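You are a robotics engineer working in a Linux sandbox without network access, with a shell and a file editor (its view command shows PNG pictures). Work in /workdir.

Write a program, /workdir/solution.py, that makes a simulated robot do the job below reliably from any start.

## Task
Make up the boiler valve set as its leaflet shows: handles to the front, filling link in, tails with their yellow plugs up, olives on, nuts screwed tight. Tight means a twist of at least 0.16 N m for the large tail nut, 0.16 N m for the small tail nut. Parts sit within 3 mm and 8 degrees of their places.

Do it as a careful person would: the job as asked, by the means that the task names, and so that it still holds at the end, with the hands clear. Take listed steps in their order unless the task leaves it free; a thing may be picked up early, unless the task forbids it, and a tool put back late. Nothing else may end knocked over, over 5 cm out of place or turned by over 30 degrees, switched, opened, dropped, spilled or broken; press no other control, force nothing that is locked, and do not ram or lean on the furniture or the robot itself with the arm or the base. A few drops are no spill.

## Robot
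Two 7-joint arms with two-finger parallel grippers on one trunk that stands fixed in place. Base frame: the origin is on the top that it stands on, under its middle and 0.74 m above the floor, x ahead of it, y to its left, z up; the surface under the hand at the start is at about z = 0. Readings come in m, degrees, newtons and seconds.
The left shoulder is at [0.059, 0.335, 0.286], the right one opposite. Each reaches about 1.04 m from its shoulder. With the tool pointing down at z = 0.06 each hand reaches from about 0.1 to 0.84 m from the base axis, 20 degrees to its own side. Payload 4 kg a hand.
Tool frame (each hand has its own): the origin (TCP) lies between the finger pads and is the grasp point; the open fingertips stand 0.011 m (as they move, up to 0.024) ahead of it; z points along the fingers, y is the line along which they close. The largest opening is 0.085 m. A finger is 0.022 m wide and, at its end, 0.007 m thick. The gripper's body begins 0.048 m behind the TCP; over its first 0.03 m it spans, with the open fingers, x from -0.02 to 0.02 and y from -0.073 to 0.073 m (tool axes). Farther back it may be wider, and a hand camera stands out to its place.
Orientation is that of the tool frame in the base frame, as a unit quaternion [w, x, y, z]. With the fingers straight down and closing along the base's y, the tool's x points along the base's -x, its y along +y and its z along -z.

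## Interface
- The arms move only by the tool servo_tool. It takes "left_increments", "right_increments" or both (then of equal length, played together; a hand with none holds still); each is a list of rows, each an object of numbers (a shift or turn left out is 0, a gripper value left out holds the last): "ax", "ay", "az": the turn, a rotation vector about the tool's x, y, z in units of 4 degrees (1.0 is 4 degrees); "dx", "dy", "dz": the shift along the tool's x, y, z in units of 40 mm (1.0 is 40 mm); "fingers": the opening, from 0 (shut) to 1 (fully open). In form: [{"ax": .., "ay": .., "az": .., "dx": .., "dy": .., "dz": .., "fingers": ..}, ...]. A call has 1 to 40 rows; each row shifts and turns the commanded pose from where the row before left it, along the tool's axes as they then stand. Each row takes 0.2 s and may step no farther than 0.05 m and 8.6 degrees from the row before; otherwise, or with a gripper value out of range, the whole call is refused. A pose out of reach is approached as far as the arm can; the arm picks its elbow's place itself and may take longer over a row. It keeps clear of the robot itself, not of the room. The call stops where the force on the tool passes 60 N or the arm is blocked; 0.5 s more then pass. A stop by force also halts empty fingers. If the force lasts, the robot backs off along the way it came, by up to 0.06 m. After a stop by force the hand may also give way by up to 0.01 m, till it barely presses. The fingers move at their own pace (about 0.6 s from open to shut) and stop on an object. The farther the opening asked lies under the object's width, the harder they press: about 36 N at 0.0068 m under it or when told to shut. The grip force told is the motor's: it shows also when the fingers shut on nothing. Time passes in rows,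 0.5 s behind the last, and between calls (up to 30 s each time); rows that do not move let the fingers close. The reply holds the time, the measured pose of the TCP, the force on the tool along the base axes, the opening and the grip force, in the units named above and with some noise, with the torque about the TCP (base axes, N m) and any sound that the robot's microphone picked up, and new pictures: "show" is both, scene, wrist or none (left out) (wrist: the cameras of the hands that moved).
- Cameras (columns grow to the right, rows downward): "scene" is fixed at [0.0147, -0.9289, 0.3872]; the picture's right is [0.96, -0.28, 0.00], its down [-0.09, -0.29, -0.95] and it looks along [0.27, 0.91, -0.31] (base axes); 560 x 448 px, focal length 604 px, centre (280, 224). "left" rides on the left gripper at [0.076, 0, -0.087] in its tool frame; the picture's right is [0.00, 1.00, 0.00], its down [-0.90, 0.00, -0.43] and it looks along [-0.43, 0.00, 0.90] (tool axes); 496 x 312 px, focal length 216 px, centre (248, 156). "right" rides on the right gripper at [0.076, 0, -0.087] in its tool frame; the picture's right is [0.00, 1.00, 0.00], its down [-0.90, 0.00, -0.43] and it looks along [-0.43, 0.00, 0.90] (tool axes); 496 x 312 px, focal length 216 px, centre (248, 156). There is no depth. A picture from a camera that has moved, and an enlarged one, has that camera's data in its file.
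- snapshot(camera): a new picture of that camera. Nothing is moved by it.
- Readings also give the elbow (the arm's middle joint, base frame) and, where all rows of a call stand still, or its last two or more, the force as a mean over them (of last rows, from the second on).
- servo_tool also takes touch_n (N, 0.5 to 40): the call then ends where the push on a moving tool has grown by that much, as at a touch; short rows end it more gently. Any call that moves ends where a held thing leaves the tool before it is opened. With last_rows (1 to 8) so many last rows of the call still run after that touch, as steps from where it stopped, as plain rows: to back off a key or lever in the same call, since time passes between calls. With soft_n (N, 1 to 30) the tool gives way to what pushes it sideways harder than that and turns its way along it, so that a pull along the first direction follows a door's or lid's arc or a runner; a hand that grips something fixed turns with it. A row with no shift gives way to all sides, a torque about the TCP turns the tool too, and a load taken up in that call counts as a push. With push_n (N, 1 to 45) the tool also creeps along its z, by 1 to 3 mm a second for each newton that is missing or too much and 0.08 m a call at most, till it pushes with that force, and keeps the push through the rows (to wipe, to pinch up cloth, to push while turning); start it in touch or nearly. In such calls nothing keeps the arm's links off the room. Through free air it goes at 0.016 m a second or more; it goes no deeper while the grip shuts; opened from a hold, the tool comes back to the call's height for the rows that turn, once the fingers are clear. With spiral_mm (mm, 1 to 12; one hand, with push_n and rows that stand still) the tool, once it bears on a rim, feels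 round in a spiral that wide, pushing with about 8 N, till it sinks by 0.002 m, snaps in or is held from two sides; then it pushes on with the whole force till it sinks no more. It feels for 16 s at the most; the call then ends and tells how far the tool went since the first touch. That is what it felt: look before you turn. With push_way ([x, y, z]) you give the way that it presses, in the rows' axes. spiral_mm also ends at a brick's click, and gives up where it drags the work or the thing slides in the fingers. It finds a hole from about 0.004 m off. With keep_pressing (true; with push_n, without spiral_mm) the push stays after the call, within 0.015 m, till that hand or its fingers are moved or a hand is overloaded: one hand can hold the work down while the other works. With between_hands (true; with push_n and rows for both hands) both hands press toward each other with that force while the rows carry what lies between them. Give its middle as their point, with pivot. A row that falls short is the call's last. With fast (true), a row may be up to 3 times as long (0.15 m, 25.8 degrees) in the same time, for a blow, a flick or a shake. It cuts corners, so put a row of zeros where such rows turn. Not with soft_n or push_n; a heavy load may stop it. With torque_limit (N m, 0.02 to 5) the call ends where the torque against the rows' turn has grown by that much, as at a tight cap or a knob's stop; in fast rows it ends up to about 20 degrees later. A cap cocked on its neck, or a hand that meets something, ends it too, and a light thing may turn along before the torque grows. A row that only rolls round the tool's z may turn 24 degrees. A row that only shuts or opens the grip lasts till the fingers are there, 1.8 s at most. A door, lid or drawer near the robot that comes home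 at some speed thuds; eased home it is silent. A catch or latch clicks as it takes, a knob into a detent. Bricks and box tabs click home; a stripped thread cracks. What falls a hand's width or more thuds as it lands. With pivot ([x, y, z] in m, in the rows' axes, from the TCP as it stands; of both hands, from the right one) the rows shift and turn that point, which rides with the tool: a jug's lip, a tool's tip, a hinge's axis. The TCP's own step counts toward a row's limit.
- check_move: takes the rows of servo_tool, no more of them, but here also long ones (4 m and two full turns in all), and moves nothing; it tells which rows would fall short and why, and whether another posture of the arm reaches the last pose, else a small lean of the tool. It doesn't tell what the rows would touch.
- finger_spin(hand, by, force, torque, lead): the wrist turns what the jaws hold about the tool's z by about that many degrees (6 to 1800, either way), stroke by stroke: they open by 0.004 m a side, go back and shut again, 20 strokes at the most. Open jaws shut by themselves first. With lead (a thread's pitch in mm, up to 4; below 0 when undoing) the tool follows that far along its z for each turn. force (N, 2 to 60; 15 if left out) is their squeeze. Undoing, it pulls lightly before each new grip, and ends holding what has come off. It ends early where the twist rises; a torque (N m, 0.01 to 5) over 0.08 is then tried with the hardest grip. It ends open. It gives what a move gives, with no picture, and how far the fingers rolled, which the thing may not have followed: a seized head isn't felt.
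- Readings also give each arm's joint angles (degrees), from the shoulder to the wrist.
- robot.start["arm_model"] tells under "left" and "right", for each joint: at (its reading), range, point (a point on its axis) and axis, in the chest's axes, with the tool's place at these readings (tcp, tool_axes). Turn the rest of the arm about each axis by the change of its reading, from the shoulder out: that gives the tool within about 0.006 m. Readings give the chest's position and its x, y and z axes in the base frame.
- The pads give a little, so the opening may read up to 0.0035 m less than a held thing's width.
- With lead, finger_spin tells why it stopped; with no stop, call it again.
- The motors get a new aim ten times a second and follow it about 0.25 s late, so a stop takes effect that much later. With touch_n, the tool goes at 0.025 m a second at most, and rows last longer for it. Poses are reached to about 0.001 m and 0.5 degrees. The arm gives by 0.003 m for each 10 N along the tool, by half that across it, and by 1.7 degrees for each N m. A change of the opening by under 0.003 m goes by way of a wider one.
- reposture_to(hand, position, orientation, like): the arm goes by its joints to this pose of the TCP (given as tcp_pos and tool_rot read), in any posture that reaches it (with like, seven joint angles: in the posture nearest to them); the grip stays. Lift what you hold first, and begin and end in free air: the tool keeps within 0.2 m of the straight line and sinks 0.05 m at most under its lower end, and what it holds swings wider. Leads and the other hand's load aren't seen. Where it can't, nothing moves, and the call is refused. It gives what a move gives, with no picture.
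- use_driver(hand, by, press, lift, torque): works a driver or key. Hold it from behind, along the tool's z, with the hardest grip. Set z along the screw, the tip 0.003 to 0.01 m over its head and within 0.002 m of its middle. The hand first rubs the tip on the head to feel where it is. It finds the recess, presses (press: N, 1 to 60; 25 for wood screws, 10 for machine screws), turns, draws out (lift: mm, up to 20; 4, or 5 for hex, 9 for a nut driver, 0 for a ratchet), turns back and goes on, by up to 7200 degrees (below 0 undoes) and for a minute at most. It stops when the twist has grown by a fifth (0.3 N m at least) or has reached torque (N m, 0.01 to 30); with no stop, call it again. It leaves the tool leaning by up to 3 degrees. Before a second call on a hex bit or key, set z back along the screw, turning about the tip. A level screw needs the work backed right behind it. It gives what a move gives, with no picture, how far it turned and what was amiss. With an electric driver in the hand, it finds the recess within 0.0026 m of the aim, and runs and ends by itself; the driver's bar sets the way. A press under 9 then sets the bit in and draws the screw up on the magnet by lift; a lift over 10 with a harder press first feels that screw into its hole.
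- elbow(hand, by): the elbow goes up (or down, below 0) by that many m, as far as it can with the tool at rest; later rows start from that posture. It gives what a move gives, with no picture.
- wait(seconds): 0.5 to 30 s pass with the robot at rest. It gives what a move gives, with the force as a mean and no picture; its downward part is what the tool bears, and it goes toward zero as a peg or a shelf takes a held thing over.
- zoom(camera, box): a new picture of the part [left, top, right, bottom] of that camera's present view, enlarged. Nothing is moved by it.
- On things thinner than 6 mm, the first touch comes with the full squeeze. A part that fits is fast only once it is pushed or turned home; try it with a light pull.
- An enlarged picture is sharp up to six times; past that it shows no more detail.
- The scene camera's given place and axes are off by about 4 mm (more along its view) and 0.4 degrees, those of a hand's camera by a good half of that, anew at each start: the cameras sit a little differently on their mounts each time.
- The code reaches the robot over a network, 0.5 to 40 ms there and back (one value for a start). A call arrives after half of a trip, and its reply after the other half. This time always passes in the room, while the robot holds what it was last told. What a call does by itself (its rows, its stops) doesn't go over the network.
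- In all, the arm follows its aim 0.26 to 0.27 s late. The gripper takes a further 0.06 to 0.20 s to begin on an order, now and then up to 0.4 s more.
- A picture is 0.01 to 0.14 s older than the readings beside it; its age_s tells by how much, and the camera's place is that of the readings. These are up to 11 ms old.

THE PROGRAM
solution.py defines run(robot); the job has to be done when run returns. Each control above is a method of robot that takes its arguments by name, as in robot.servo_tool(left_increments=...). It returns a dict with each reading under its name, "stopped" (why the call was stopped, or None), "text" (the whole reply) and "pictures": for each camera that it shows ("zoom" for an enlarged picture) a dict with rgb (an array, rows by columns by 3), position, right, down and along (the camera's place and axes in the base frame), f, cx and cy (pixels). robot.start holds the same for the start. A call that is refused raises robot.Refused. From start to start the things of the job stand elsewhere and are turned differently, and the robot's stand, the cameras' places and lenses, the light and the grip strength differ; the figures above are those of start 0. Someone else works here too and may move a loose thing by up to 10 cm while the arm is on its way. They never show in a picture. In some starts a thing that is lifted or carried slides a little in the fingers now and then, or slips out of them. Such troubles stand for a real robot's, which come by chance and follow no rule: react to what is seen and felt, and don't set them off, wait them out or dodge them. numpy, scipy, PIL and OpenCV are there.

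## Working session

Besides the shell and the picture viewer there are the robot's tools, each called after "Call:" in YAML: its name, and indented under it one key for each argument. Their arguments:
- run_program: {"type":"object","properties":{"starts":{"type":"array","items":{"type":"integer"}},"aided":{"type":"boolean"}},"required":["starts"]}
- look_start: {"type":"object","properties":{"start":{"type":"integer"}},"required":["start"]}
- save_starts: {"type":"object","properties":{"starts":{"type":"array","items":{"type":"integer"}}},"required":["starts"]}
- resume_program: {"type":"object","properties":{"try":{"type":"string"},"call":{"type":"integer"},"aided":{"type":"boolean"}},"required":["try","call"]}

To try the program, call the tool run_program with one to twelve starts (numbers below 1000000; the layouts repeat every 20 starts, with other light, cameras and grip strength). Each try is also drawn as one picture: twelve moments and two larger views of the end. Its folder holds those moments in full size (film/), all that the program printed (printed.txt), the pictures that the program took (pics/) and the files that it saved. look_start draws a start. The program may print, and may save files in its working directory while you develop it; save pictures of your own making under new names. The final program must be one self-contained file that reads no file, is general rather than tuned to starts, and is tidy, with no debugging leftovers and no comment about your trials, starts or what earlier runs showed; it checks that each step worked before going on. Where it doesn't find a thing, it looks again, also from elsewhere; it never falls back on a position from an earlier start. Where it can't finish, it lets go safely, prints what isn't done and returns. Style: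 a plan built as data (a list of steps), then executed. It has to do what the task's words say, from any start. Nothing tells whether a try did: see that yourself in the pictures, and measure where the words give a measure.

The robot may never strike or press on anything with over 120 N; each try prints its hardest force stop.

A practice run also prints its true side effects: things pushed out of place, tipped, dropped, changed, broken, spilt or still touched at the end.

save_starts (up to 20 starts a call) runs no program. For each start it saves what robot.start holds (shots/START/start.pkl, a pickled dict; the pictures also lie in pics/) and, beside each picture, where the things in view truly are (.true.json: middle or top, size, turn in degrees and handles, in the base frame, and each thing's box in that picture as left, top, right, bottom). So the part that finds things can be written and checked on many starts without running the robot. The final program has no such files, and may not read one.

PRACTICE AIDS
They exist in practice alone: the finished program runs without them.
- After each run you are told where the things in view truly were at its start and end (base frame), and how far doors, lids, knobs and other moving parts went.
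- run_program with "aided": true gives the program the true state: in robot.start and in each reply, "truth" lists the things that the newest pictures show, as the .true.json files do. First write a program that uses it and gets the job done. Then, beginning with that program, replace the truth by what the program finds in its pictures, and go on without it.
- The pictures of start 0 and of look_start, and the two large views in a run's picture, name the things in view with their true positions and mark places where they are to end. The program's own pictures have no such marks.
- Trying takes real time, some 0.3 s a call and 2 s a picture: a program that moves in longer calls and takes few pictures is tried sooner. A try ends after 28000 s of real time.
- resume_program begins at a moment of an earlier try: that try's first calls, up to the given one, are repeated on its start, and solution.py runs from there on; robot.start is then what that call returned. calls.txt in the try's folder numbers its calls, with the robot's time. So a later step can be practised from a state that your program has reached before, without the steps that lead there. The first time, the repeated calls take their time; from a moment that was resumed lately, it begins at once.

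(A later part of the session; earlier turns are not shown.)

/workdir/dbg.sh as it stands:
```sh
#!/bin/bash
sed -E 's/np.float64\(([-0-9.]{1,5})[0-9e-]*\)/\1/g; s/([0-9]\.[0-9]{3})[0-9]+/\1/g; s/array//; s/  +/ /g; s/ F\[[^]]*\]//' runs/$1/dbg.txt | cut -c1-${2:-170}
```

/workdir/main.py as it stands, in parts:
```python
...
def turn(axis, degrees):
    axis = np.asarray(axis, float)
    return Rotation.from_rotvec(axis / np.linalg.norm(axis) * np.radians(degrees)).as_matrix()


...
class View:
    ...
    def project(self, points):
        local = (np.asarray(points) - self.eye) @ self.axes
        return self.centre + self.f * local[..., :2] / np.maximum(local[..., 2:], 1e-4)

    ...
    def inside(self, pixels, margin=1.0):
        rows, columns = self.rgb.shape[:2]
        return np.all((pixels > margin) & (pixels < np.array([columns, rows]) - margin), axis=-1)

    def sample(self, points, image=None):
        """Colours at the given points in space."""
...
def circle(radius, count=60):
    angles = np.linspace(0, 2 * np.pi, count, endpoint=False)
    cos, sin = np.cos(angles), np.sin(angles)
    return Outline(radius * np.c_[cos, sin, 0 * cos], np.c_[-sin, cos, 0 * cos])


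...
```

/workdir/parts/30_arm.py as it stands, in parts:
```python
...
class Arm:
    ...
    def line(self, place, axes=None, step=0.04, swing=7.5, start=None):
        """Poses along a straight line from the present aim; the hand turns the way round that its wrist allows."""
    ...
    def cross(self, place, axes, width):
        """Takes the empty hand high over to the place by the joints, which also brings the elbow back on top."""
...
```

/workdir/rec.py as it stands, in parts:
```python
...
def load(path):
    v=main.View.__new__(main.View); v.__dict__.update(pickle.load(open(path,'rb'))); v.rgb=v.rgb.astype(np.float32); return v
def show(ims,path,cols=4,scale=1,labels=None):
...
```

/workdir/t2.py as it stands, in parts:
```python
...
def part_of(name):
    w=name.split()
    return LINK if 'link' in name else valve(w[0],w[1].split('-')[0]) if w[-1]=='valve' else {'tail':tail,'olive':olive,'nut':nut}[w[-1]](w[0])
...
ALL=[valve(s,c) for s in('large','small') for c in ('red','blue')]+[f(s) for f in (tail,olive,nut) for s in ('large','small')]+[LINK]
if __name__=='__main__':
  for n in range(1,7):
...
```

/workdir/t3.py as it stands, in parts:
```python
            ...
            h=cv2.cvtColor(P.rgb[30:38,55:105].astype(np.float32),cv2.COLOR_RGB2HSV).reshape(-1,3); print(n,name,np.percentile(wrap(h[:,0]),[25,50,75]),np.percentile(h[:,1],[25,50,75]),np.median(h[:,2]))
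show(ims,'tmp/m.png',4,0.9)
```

Call:
run_program:
  starts: [0,1,2,3,4,5,6,8]
  aided: true

```text
start 0: the program ran to its end; ended at 446 s after 310 calls; force stops 0; side effects: none; picture: runs/027_start0/film.png
truly, at the start (base frame, m): large red-handled valve middle [0.294, 0.33, 0.049], turned -92.0 degrees; large plugged copper tail middle [0.378, -0.426, 0.051], turned -86.0 degrees; large tail olive middle [0.223, -0.438, 0.028], turned -86.0 degrees; small red-handled valve middle [0.29, 0.215, 0.049], turned -92.0 degrees; small plugged copper tail middle [0.364, -0.241, 0.051], turned -86.0 degrees; small tail olive middle [0.209, -0.252, 0.029], turned -86.0 degrees; small blue-handled valve middle [0.394, 0.212, 0.049], turned -92.0 degrees; small plugged copper tail middle [0.369, -0.302, 0.051], turned -86.0 degrees; small tail olive middle [0.214, -0.314, 0.029], turned -86.0 degrees; large blue-handled valve middle [0.397, 0.327, 0.049], turned -92.0 degrees; large plugged copper tail middle [0.373, -0.364, 0.051], turned -86.0 degrees; large tail olive middle [0.219, -0.376, 0.028], turned -86.0 degrees; filling link middle [0.212, 0.273, 0.029], turned -92.0 degrees; large tail nut middle [0.298, -0.432, 0.026], turned -86.0 degrees; small tail nut middle [0.284, -0.247, 0.026], turned -86.0 degrees; small tail nut middle [0.298, -0.298, 0.026], turned 77.0 degrees
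truly, at the end (base frame, m): large red-handled valve middle [0.334, 0.329, 0.04], turned -92.0 degrees; large plugged copper tail middle [0.376, -0.403, 0.047], turned -78.0 degrees; large tail olive middle [0.222, -0.438, 0.029], turned -99.0 degrees; small red-handled valve middle [0.256, 0.212, 0.033], turned -86.0 degrees; small plugged copper tail middle [0.384, -0.24, 0.024], turned 71.0 degrees; small tail olive middle [0.21, -0.252, 0.029], turned -97.0 degrees; small blue-handled valve middle [0.421, 0.207, 0.04], turned -93.0 degrees; small plugged copper tail middle [0.368, -0.303, 0.051], turned -113.0 degrees; small tail olive middle [0.214, -0.314, 0.029], turned -99.0 degrees; large blue-handled valve middle [0.402, 0.326, 0.048], turned -92.0 degrees; large plugged copper tail middle [0.372, -0.359, 0.052], turned -86.0 degrees; large tail olive middle [0.217, -0.376, 0.029], turned -94.0 degrees; filling link middle [0.212, 0.274, 0.029], turned -92.0 degrees; large tail nut middle [0.297, -0.433, 0.026], turned -87.0 degrees; small tail nut middle [0.285, -0.248, 0.026], turned -89.0 degrees; small tail nut middle [0.338, -0.337, 0.026], turned 82.0 degrees
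5 lv:86/40 sv:68/33 sv:50/40 lv:9/48
11 lt:42/47 st:90/24 lt:9/52

start 1: the program ran to its end; ended at 440 s after 314 calls; force stops 0; side effects: none; picture: runs/027_start1/film.png
truly, at the start (base frame, m): large red-handled valve middle [0.334, 0.289, 0.049], turned -86.0 degrees; large plugged copper tail middle [0.362, -0.466, 0.051], turned -93.0 degrees; large tail olive middle [0.207, -0.457, 0.028], turned -93.0 degrees; small red-handled valve middle [0.343, 0.175, 0.049], turned -86.0 degrees; small plugged copper tail middle [0.372, -0.28, 0.051], turned -93.0 degrees; small blue-handled valve middle [0.446, 0.182, 0.049], turned -86.0 degrees; small plugged copper tail middle [0.369, -0.342, 0.051], turned -93.0 degrees; small tail olive middle [0.214, -0.333, 0.029], turned -93.0 degrees; large blue-handled valve middle [0.436, 0.297, 0.049], turned -86.0 degrees; large plugged copper tail middle [0.366, -0.404, 0.051], turned -93.0 degrees; large tail olive middle [0.211, -0.395, 0.028], turned -93.0 degrees; filling link middle [0.259, 0.224, 0.029], turned -86.0 degrees; large tail nut middle [0.273, -0.475, 0.026], turned -35.0 degrees; small tail nut middle [0.277, -0.267, 0.026], turned -17.0 degrees; small tail nut middle [0.289, -0.337, 0.026], turned -93.0 degrees; large tail nut middle [0.286, -0.399, 0.026], turned -93.0 degrees
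truly, at the end (base frame, m): large red-handled valve middle [0.334, 0.29, 0.049], turned -86.0 degrees; large plugged copper tail middle [0.363, -0.466, 0.051], turned -93.0 degrees; large tail olive middle [0.208, -0.458, 0.029], turned -86.0 degrees; small red-handled valve middle [0.385, 0.178, 0.037], turned -86.0 degrees; small plugged copper tail middle [0.37, -0.307, 0.047], turned -99.0 degrees; small tail olive middle [0.264, -0.214, 0.008], turned -99.0 degrees; small blue-handled valve middle [0.45, 0.183, 0.048], turned -86.0 degrees; small plugged copper tail middle [0.369, -0.347, 0.052], turned -93.0 degrees; small tail olive middle [0.214, -0.333, 0.029], turned -84.0 degrees; large blue-handled valve middle [0.436, 0.297, 0.049], turned -85.0 degrees; large plugged copper tail middle [0.366, -0.404, 0.051], turned -94.0 degrees; large tail olive middle [0.211, -0.396, 0.029], turned -86.0 degrees; filling link middle [0.259, 0.223, 0.029], turned -86.0 degrees; large tail nut middle [0.274, -0.476, 0.026], turned -37.0 degrees; small tail nut middle [0.277, -0.267, 0.026], turned -17.0 degrees; small tail nut middle [0.29, -0.341, 0.026], turned -93.0 degrees
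5 sv:96/37 sv:7/48
11 st:45/47 so:34/8 st:8/52

start 2: the program ran to its end; ended at 469 s after 332 calls; force stops 0; side effects: none; picture: runs/027_start2/film.png
truly, at the start (base frame, m): large red-handled valve middle [0.3, 0.368, 0.049], turned -91.0 degrees; large plugged copper tail middle [0.395, -0.373, 0.051], turned -86.0 degrees; large tail olive middle [0.241, -0.384, 0.028], turned -86.0 degrees; small red-handled valve middle [0.298, 0.253, 0.049], turned -91.0 degrees; small plugged copper tail middle [0.382, -0.187, 0.051], turned -86.0 degrees; small tail olive middle [0.227, -0.199, 0.029], turned -86.0 degrees; small blue-handled valve middle [0.401, 0.252, 0.049], turned -91.0 degrees; small plugged copper tail middle [0.386, -0.249, 0.051], turned -86.0 degrees; small tail olive middle [0.232, -0.26, 0.029], turned -86.0 degrees; large blue-handled valve middle [0.402, 0.367, 0.049], turned -91.0 degrees; large plugged copper tail middle [0.391, -0.311, 0.051], turned -86.0 degrees; large tail olive middle [0.236, -0.322, 0.028], turned -86.0 degrees; filling link middle [0.219, 0.31, 0.029], turned -91.0 degrees; large tail nut middle [0.328, -0.371, 0.026], turned -59.0 degrees; small tail nut middle [0.302, -0.193, 0.026], turned -86.0 degrees; small tail nut middle [0.302, -0.245, 0.026], turned -96.0 degrees
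truly, at the end (base frame, m): large red-handled valve middle [0.3, 0.369, 0.049], turned -91.0 degrees; large plugged copper tail middle [0.469, -0.376, 0.02], turned -85.0 degrees; large tail olive middle [0.239, -0.384, 0.029], turned -95.0 degrees; small red-handled valve middle [0.298, 0.253, 0.049], turned -87.0 degrees; small plugged copper tail middle [0.382, -0.189, 0.051], turned -106.0 degrees; small tail olive middle [0.228, -0.199, 0.029], turned -95.0 degrees; small blue-handled valve middle [0.433, 0.195, 0.029], turned 145.0 degrees; small plugged copper tail middle [0.434, -0.256, 0.022], turned -86.0 degrees; small tail olive middle [0.202, -0.289, 0.021], turned 7.0 degrees; large blue-handled valve middle [0.423, 0.366, 0.04], turned -91.0 degrees; large plugged copper tail middle [0.544, -0.325, 0.011], turned -104.0 degrees; large tail olive middle [0.235, -0.321, 0.029], turned -92.0 degrees; filling link middle [0.219, 0.31, 0.029], turned -91.0 degrees; large tail nut middle [0.328, -0.372, 0.026], turned -59.0 degrees; small tail nut middle [0.302, -0.196, 0.026], turned -86.0 degrees; small tail nut middle [0.303, -0.246, 0.026], turned -94.0 degrees
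5 sv:121/29 lv:43/40
11 lt:103/20 st:108/22 so:180/21 lt:90/11

start 3: the program ran to its end; ended at 423 s after 313 calls; force stops 0; side effects: none; picture: runs/027_start3/film.png
truly, at the start (base frame, m): large red-handled valve middle [0.334, 0.336, 0.049], turned -89.0 degrees; large plugged copper tail middle [0.454, -0.475, 0.051], turned -91.0 degrees; large tail olive middle [0.299, -0.473, 0.028], turned -91.0 degrees; small red-handled valve middle [0.336, 0.221, 0.049], turned -89.0 degrees; small plugged copper tail middle [0.457, -0.289, 0.051], turned -91.0 degrees; small tail olive middle [0.302, -0.287, 0.029], turned -91.0 degrees; small blue-handled valve middle [0.439, 0.223, 0.049], turned -89.0 degrees; small plugged copper tail middle [0.456, -0.351, 0.051], turned -91.0 degrees; small tail olive middle [0.301, -0.349, 0.029], turned -91.0 degrees; large blue-handled valve middle [0.436, 0.338, 0.049], turned -89.0 degrees; large plugged copper tail middle [0.455, -0.413, 0.051], turned -91.0 degrees; large tail olive middle [0.3, -0.411, 0.028], turned -91.0 degrees; filling link middle [0.255, 0.275, 0.029], turned -89.0 degrees; large tail nut middle [0.383, -0.474, 0.026], turned -95.0 degrees; small tail nut middle [0.377, -0.288, 0.026], turned -91.0 degrees; small tail nut middle [0.376, -0.35, 0.026], turned -91.0 degrees
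truly, at the end (base frame, m): large red-handled valve middle [0.334, 0.337, 0.049], turned -89.0 degrees; large plugged copper tail middle [0.49, -0.519, 0.011], turned -92.0 degrees; large tail olive middle [0.301, -0.474, 0.029], turned -96.0 degrees; small red-handled valve middle [0.335, 0.222, 0.049], turned -90.0 degrees; small plugged copper tail middle [0.427, -0.333, 0.024], turned -74.0 degrees; small tail olive middle [0.301, -0.288, 0.029], turned -90.0 degrees; small blue-handled valve middle [0.439, 0.223, 0.049], turned -91.0 degrees; small plugged copper tail middle [0.451, -0.311, 0.036], turned 107.0 degrees; small tail olive middle [0.3, -0.349, 0.029], turned -90.0 degrees; large blue-handled valve middle [0.436, 0.338, 0.049], turned -89.0 degrees; large plugged copper tail middle [0.45, -0.407, 0.052], turned -91.0 degrees; large tail olive middle [0.301, -0.411, 0.029], turned -90.0 degrees; filling link middle [0.255, 0.276, 0.029], turned -88.0 degrees; large tail nut middle [0.385, -0.475, 0.026], turned -98.0 degrees; small tail nut middle [0.378, -0.287, 0.026], turned -95.0 degrees; small tail nut middle [0.37, -0.356, 0.026], turned -86.0 degrees
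5 
11 lt:90/11 st:90/24 st:105/36 lt:11/52

start 4: the program ran to its end; ended at 447 s after 318 calls; force stops 0; side effects: none; picture: runs/027_start4/film.png
truly, at the start (base frame, m): large red-handled valve middle [0.334, 0.384, 0.049], turned -86.0 degrees; large plugged copper tail middle [0.364, -0.374, 0.051], turned -91.0 degrees; large tail olive middle [0.209, -0.37, 0.028], turned -91.0 degrees; small red-handled valve middle [0.342, 0.269, 0.049], turned -86.0 degrees; small plugged copper tail middle [0.368, -0.188, 0.051], turned -91.0 degrees; small tail olive middle [0.213, -0.184, 0.029], turned -91.0 degrees; small blue-handled valve middle [0.445, 0.276, 0.049], turned -86.0 degrees; small plugged copper tail middle [0.367, -0.25, 0.051], turned -91.0 degrees; large blue-handled valve middle [0.437, 0.39, 0.049], turned -86.0 degrees; large plugged copper tail middle [0.366, -0.312, 0.051], turned -91.0 degrees; large tail olive middle [0.211, -0.308, 0.028], turned -91.0 degrees; filling link middle [0.259, 0.318, 0.029], turned -86.0 degrees; large tail nut middle [0.302, -0.389, 0.026], turned 63.0 degrees; small tail nut middle [0.295, -0.194, 0.026], turned 76.0 degrees; small tail nut middle [0.287, -0.248, 0.026], turned -91.0 degrees; large tail nut middle [0.286, -0.31, 0.026], turned -91.0 degrees
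truly, at the end (base frame, m): large red-handled valve middle [0.334, 0.383, 0.049], turned -86.0 degrees; large plugged copper tail middle [0.364, -0.35, 0.047], turned -91.0 degrees; large tail olive middle [0.214, -0.368, 0.028], turned -78.0 degrees; small red-handled valve middle [0.384, 0.272, 0.037], turned -87.0 degrees; small plugged copper tail middle [0.367, -0.215, 0.047], turned -148.0 degrees; small tail olive middle [0.213, -0.185, 0.029], turned -85.0 degrees; small blue-handled valve middle [0.45, 0.276, 0.048], turned -86.0 degrees; small plugged copper tail middle [0.366, -0.255, 0.052], turned -91.0 degrees; small tail olive middle [0.211, -0.247, 0.029], turned -85.0 degrees; large blue-handled valve middle [0.457, 0.392, 0.04], turned -86.0 degrees; large plugged copper tail middle [0.365, -0.305, 0.052], turned -91.0 degrees; large tail olive middle [0.21, -0.308, 0.029], turned -87.0 degrees; filling link middle [0.259, 0.319, 0.029], turned -87.0 degrees; large tail nut middle [0.303, -0.389, 0.026], turned 63.0 degrees; small tail nut middle [0.294, -0.196, 0.026], turned 76.0 degrees; small tail nut middle [0.289, -0.248, 0.026], turned -91.0 degrees
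5 sv:96/37 sv:7/48 lv:43/40
11 lt:42/47 lo:44/28 st:45/47 st:8/52 lt:9/52

start 5: the program ran to its end; ended at 481 s after 341 calls; force stops 0; side effects: none; picture: runs/027_start5/film.png
truly, at the start (base frame, m): large red-handled valve middle [0.345, 0.382, 0.049], turned -96.0 degrees; large plugged copper tail middle [0.451, -0.431, 0.051], turned -87.0 degrees; large tail olive middle [0.296, -0.44, 0.028], turned -87.0 degrees; small red-handled valve middle [0.334, 0.267, 0.049], turned -96.0 degrees; small plugged copper tail middle [0.44, -0.246, 0.051], turned -87.0 degrees; small tail olive middle [0.285, -0.255, 0.029], turned -87.0 degrees; small blue-handled valve middle [0.437, 0.257, 0.049], turned -96.0 degrees; small plugged copper tail middle [0.443, -0.308, 0.051], turned -87.0 degrees; small tail olive middle [0.289, -0.316, 0.029], turned -87.0 degrees; large blue-handled valve middle [0.447, 0.371, 0.049], turned -96.0 degrees; large plugged copper tail middle [0.447, -0.369, 0.051], turned -87.0 degrees; large tail olive middle [0.292, -0.378, 0.028], turned -87.0 degrees; filling link middle [0.26, 0.33, 0.029], turned -96.0 degrees; large tail nut middle [0.356, -0.436, 0.026], turned -52.0 degrees; small tail nut middle [0.36, -0.25, 0.026], turned -87.0 degrees; small tail nut middle [0.364, -0.312, 0.026], turned -87.0 degrees
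truly, at the end (base frame, m): large red-handled valve middle [0.345, 0.381, 0.049], turned -97.0 degrees; large plugged copper tail middle [0.429, -0.498, 0.011], turned -91.0 degrees; large tail olive middle [0.296, -0.44, 0.029], turned -89.0 degrees; small red-handled valve middle [0.334, 0.268, 0.049], turned -98.0 degrees; small plugged copper tail middle [0.507, -0.245, 0.018], turned -96.0 degrees; small blue-handled valve middle [0.462, 0.255, 0.04], turned -96.0 degrees; small plugged copper tail middle [0.443, -0.309, 0.051], turned -112.0 degrees; small tail olive middle [0.331, -0.467, 0.026], turned -76.0 degrees; large blue-handled valve middle [0.471, 0.371, 0.041], turned -95.0 degrees; large plugged copper tail middle [0.498, -0.354, 0.024], turned -108.0 degrees; large tail olive middle [0.293, -0.379, 0.029], turned -91.0 degrees; filling link middle [0.285, 0.327, 0.026], turned -96.0 degrees; large tail nut middle [0.354, -0.432, 0.026], turned -52.0 degrees; small tail nut middle [0.364, -0.25, 0.026], turned -85.0 degrees; small tail nut middle [0.363, -0.312, 0.026], turned -85.0 degrees; large tail nut middle [0.368, -0.374, 0.026], turned -87.0 degrees
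5 sv:47/40 lv:46/41 fl:85/26
11 lt:90/11 st:104/18 so:90/26 lt:109/24

start 6: the program ran to its end; ended at 449 s after 324 calls; force stops 0; side effects: none; picture: runs/027_start6/film.png
truly, at the start (base frame, m): large red-handled valve middle [0.378, 0.284, 0.049], turned -89.0 degrees; large plugged copper tail middle [0.434, -0.527, 0.051], turned -90.0 degrees; large tail olive middle [0.279, -0.526, 0.028], turned -90.0 degrees; small red-handled valve middle [0.38, 0.169, 0.049], turned -89.0 degrees; small plugged copper tail middle [0.435, -0.341, 0.051], turned -90.0 degrees; small tail olive middle [0.28, -0.34, 0.029], turned -90.0 degrees; small blue-handled valve middle [0.483, 0.171, 0.049], turned -89.0 degrees; small plugged copper tail middle [0.435, -0.403, 0.051], turned -90.0 degrees; small tail olive middle [0.28, -0.402, 0.029], turned -90.0 degrees; large blue-handled valve middle [0.48, 0.286, 0.049], turned -89.0 degrees; large plugged copper tail middle [0.434, -0.465, 0.051], turned -90.0 degrees; large tail olive middle [0.279, -0.464, 0.028], turned -90.0 degrees; filling link middle [0.299, 0.222, 0.029], turned -89.0 degrees; large tail nut middle [0.354, -0.526, 0.026], turned -90.0 degrees; small tail nut middle [0.337, -0.342, 0.026], turned 93.0 degrees; small tail nut middle [0.355, -0.402, 0.026], turned -90.0 degrees
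truly, at the end (base frame, m): large red-handled valve middle [0.377, 0.284, 0.049], turned -89.0 degrees; large tail olive middle [0.28, -0.529, 0.028], turned -90.0 degrees; small red-handled valve middle [0.38, 0.169, 0.049], turned -91.0 degrees; small plugged copper tail middle [0.485, -0.341, 0.021], turned -89.0 degrees; small tail olive middle [0.281, -0.341, 0.029], turned -90.0 degrees; small blue-handled valve middle [0.483, 0.17, 0.049], turned -89.0 degrees; small plugged copper tail middle [0.434, -0.403, 0.051], turned -91.0 degrees; small tail olive middle [0.28, -0.404, 0.029], turned -90.0 degrees; large blue-handled valve middle [0.48, 0.285, 0.049], turned -89.0 degrees; large plugged copper tail middle [0.498, -0.466, 0.022], turned -92.0 degrees; large tail olive middle [0.282, -0.467, 0.029], turned -96.0 degrees; filling link middle [0.299, 0.223, 0.029], turned -89.0 degrees; large tail nut middle [0.356, -0.526, 0.026], turned -91.0 degrees; small tail nut middle [0.339, -0.343, 0.026], turned 90.0 degrees; small tail nut middle [0.357, -0.403, 0.026], turned -90.0 degrees; large tail nut middle [0.356, -0.465, 0.026], turned -93.0 degrees
5 
11 lt:90/14 lo:13/28 st:109/21 lt:105/22 lo:25/29

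start 8: the program ran to its end; ended at 430 s after 318 calls; force stops 0; side effects: none; picture: runs/027_start8/film.png
truly, at the start (base frame, m): large red-handled valve middle [0.264, 0.413, 0.049], turned -74.0 degrees; large plugged copper tail middle [0.345, -0.393, 0.051], turned -102.0 degrees; large tail olive middle [0.194, -0.36, 0.028], turned -102.0 degrees; small red-handled valve middle [0.294, 0.302, 0.049], turned -74.0 degrees; small plugged copper tail middle [0.384, -0.211, 0.051], turned -102.0 degrees; small tail olive middle [0.233, -0.178, 0.029], turned -102.0 degrees; small blue-handled valve middle [0.394, 0.33, 0.049], turned -74.0 degrees; small plugged copper tail middle [0.371, -0.271, 0.051], turned -102.0 degrees; large blue-handled valve middle [0.362, 0.44, 0.049], turned -74.0 degrees; large plugged copper tail middle [0.358, -0.332, 0.051], turned -102.0 degrees; large tail olive middle [0.207, -0.3, 0.028], turned -102.0 degrees; filling link middle [0.203, 0.334, 0.029], turned -74.0 degrees; large tail nut middle [0.267, -0.376, 0.026], turned -102.0 degrees; small tail nut middle [0.306, -0.194, 0.026], turned -102.0 degrees; small tail nut middle [0.281, -0.254, 0.026], turned -27.0 degrees; large tail nut middle [0.28, -0.315, 0.026], turned -102.0 degrees
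truly, at the end (base frame, m): large red-handled valve middle [0.263, 0.413, 0.049], turned -73.0 degrees; large plugged copper tail middle [0.402, -0.402, 0.023], turned -103.0 degrees; large tail olive middle [0.225, -0.345, 0.021], turned -24.0 degrees; small red-handled valve middle [0.295, 0.302, 0.049], turned -72.0 degrees; small plugged copper tail middle [0.42, -0.164, 0.019], turned 177.0 degrees; small tail olive middle [0.234, -0.177, 0.029], turned -99.0 degrees; small blue-handled valve middle [0.438, 0.374, 0.027], turned -5.0 degrees; small plugged copper tail middle [0.371, -0.271, 0.051], turned -105.0 degrees; small tail olive middle [0.221, -0.239, 0.029], turned -98.0 degrees; large blue-handled valve middle [0.362, 0.44, 0.049], turned -74.0 degrees; large plugged copper tail middle [0.358, -0.332, 0.051], turned -104.0 degrees; large tail olive middle [0.208, -0.298, 0.029], turned -103.0 degrees; filling link middle [0.202, 0.333, 0.029], turned -74.0 degrees; large tail nut middle [0.266, -0.374, 0.026], turned -100.0 degrees; small tail nut middle [0.308, -0.193, 0.026], turned -102.0 degrees; small tail nut middle [0.282, -0.254, 0.026], turned -27.0 degrees
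5 sv:119/27
11 lt:107/23 lo:180/21 st:106/19
```

```bash
cd /workdir; cat > odd.py <<'E'
from t2 import *
def cases(run='027'):
    out=[]
    for d in sorted(glob.glob(f'runs/{run}_start*')):
        for l in open(d+'/dbg.txt'):
            if l.startswith('ODD'): out.append(dict(dir=d,n=int(l.split()[1]),t=eval(l[l.index('{'):]),views=[]))
            elif l.startswith('VIEW'): out[-1]['views'].append(f'{d}/v/{l.split()[1]}.pkl')
    return out
if __name__=='__main__':
    C=cases()
    for fam,name in((('valve','link'),'a'),(('tail',),'b'),(('olive',),'c')):
        S=[(i,c) for i,c in enumerate(C) if c['t']['name'].split()[-1] in fam and c['views']]
        show([load(c['views'][0]).rgb[:,92:404] for i,c in S],f'tmp/{name}.png',6 if name!='c' else 4,0.75,[f"{i} {c['t']['name'][:9]} {c['t']['tilt']}" for i,c in S])
E
python3 odd.py
```

```text
(no output)
```

View /workdir/tmp/a.png

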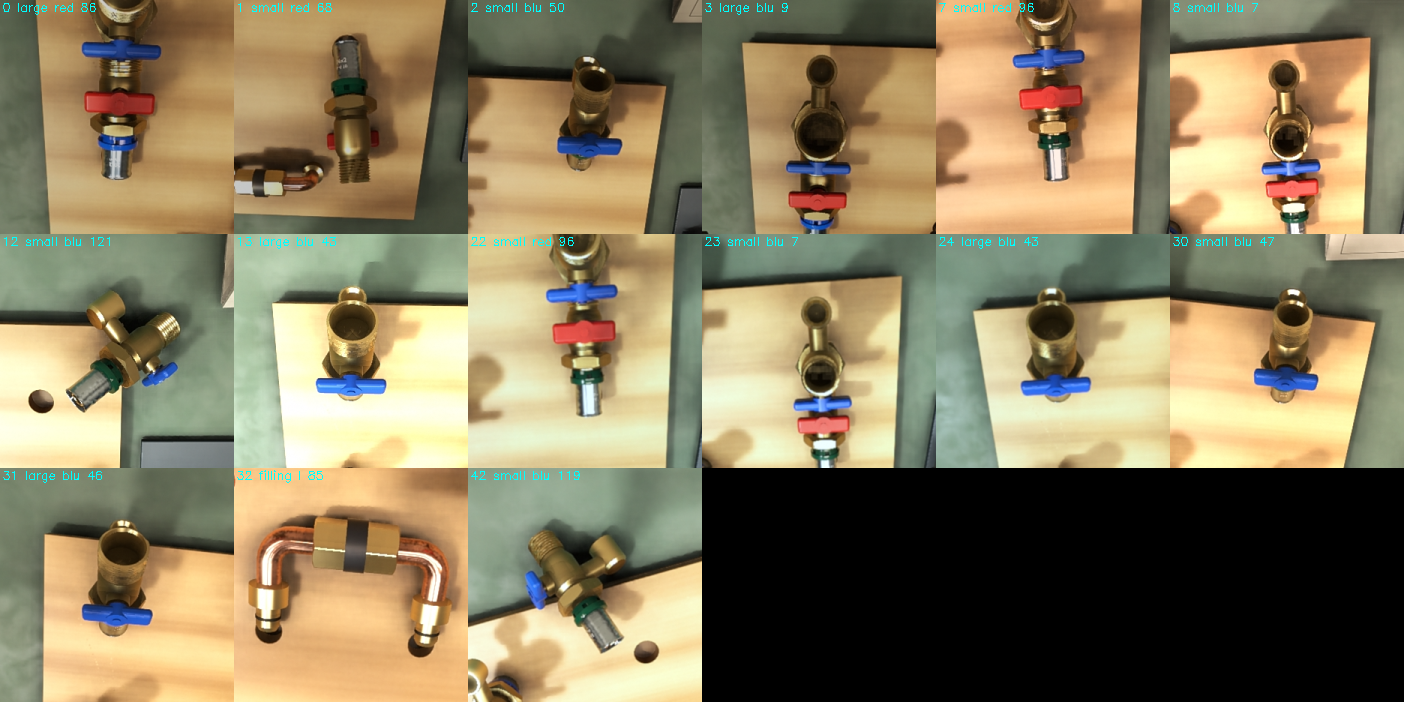

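View /workdir/tmp/b.png

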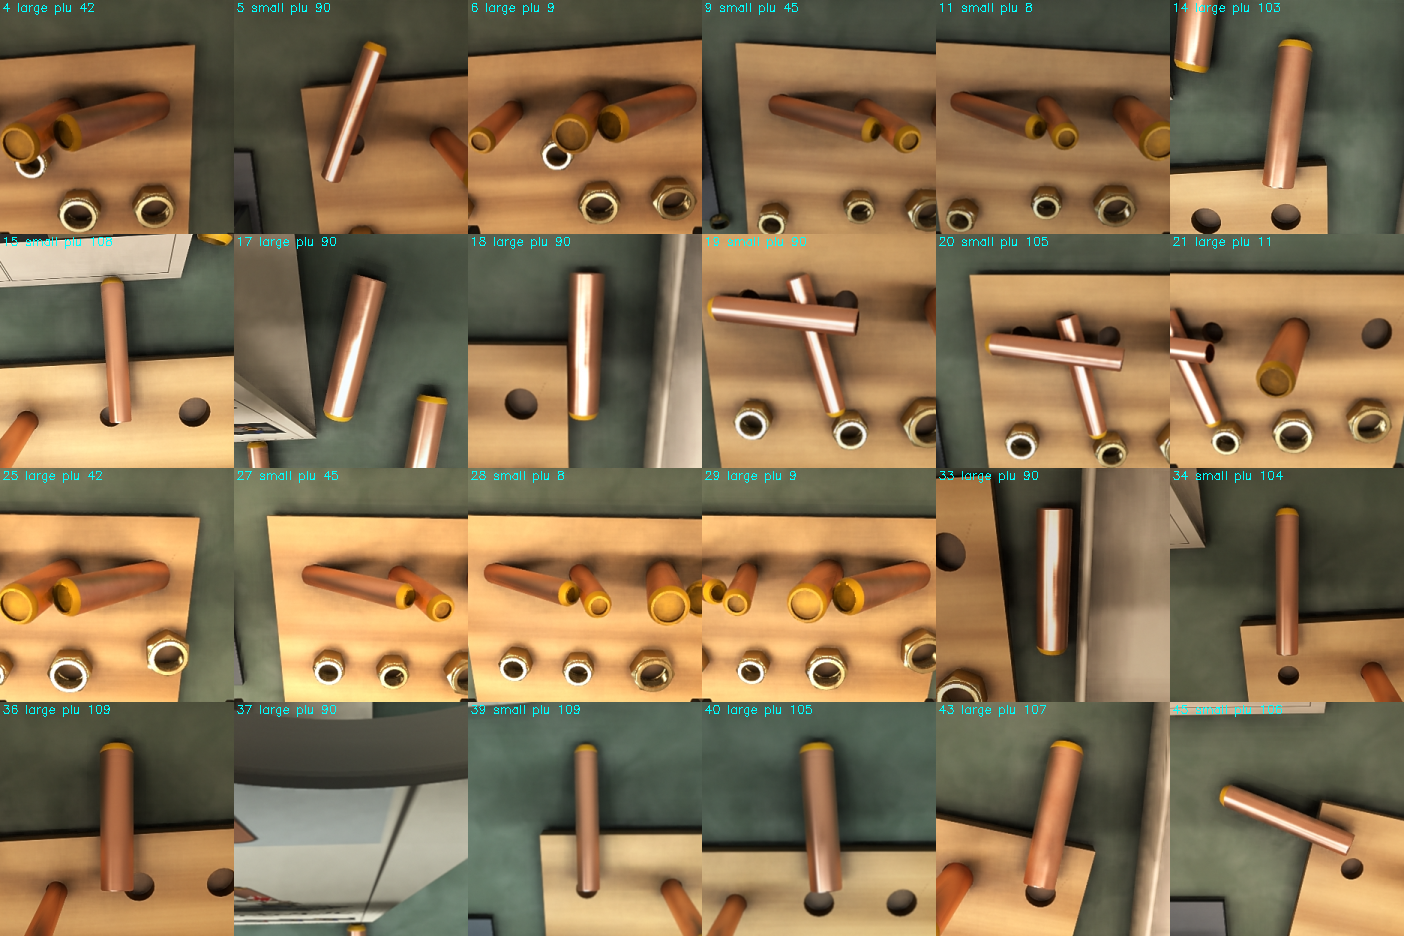

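View /workdir/tmp/c.png

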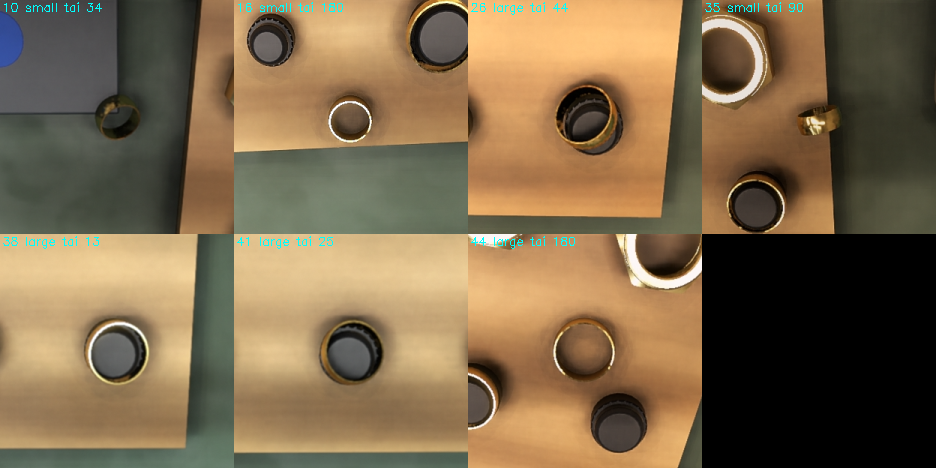

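```bash
cd /workdir
cat > tmp/prof.py <<'E'
import sys; sys.path.insert(0,'/workdir')
from odd import *
C=cases(); ims=[]
for i,sg in((0,1),(1,-1),(7,1),(22,1),(13,1),(2,1)):
    c=C[i]; t=c['t']; p=part_of(t['name'])
    R=turn(UP,t['yaw']+90)@turn((0,1,0),sg*t['tilt'])
    top=np.array(t['centre'])+R@np.array([0.0045 if 'red' in t['name'] else -0.008,0,0.0435])
    for f in (c['views'][:1] if i in(0,1,7) else c['views'][1:2] if i==22 else c['views'][1:3]):
        v=load(f); a=R[:,2]; n=np.cross(a,top-0.04*a-v.eye); n/=np.linalg.norm(n)
        T,S=np.meshgrid(np.arange(5,-95,-0.2)*MM,np.arange(-30,30,0.2)*MM,indexing='ij')
        im=np.clip(v.sample(top+T[...,None]*a+S[...,None]*n),0,255).astype(np.uint8).copy()
        for k in range(0,100,10): cv2.line(im,(0,25+k*5),(12,25+k*5),(0,255,255),1); cv2.putText(im,str(k),(14,29+k*5),0,0.4,(0,255,255),1)
        for k in range(-20,21,5): cv2.line(im,(150+k*5,488 if k%10 else 480),(150+k*5,499),(0,255,255),1)
        ims.append(im)
show(ims,'tmp/m.png',4)
E
python3 tmp/prof.py
```

```text
(no output)
```

View /workdir/tmp/m.png

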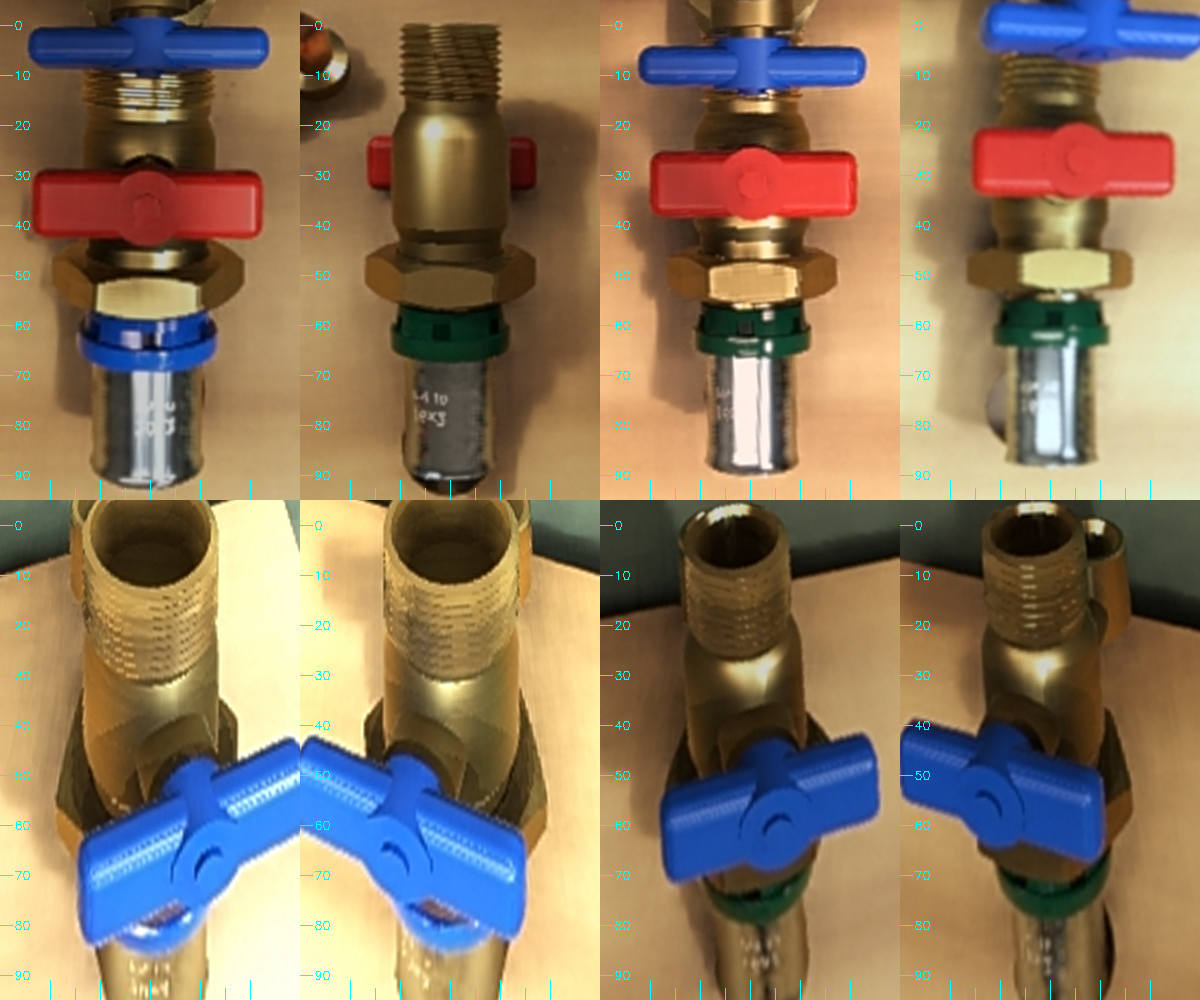

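```bash
cd /workdir; python3 - <<'E'
import json,glob,numpy as np,collections
names=collections.Counter()
for n in range(20):
    T={}
    for f in glob.glob(f'shots/{n}/**/*.true.json',recursive=True):
        d=json.load(open(f)); d=d if isinstance(d,list) else d.get('things',d)
        for t in d: T[(t['name'],tuple(t.get('centre',t.get('top',[0]))))]=t
    o=[t for t in T.values() if t['name'].split()[-1] not in('valve','tail','olive','nut','link')]
    if n<3: print([(t['name'],t.get('centre'),t.get('size'),t.get('yaw')) for t in o])
    names.update(t['name'] for t in o)
print(names)
E
cat > tmp/map.py <<'E'
import sys; sys.path.insert(0,'/workdir')
from t2 import *
ims=[]
for s in (10,12,13,14,15,16):
    fs=sorted(glob.glob(f'runs/026_start{s}/v/*.pkl')); V=[load(f) for f in fs]; V=[v for v in V if v.f<260 and v.tcp[2]>0.16]
    X,Y=np.meshgrid(np.arange(0.8,0.0,-0.003),np.arange(0.7,-0.7,-0.003),indexing='ij'); P=np.stack([X,Y,0*X],-1)
    best=np.full(X.shape,9.);im=np.zeros(X.shape+(3,))
    for v in V:
        u=v.project(P); ok=v.inside(u)&(u[...,1]<170); d=np.hypot(X-v.eye[0],Y-v.eye[1])/v.eye[2]; m=ok&(d<best); im[m]=v.sample(P)[m]; best[m]=d[m]
    im=np.clip(im,0,255).astype(np.uint8)
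    for x in np.arange(0.1,0.8,0.1):
        for y in np.arange(-0.6,0.7,0.1): cv2.circle(im,(int((0.7-y)/0.003),int((0.8-x)/0.003)),1,(0,255,255),-1)
    ims.append(im)
show(ims,'tmp/m.png',2,1.4)
E
python3 tmp/map.py
```

```text
[]
[]
[]
Counter({'valve set leaflet': 3, 'valve jig': 1})
```

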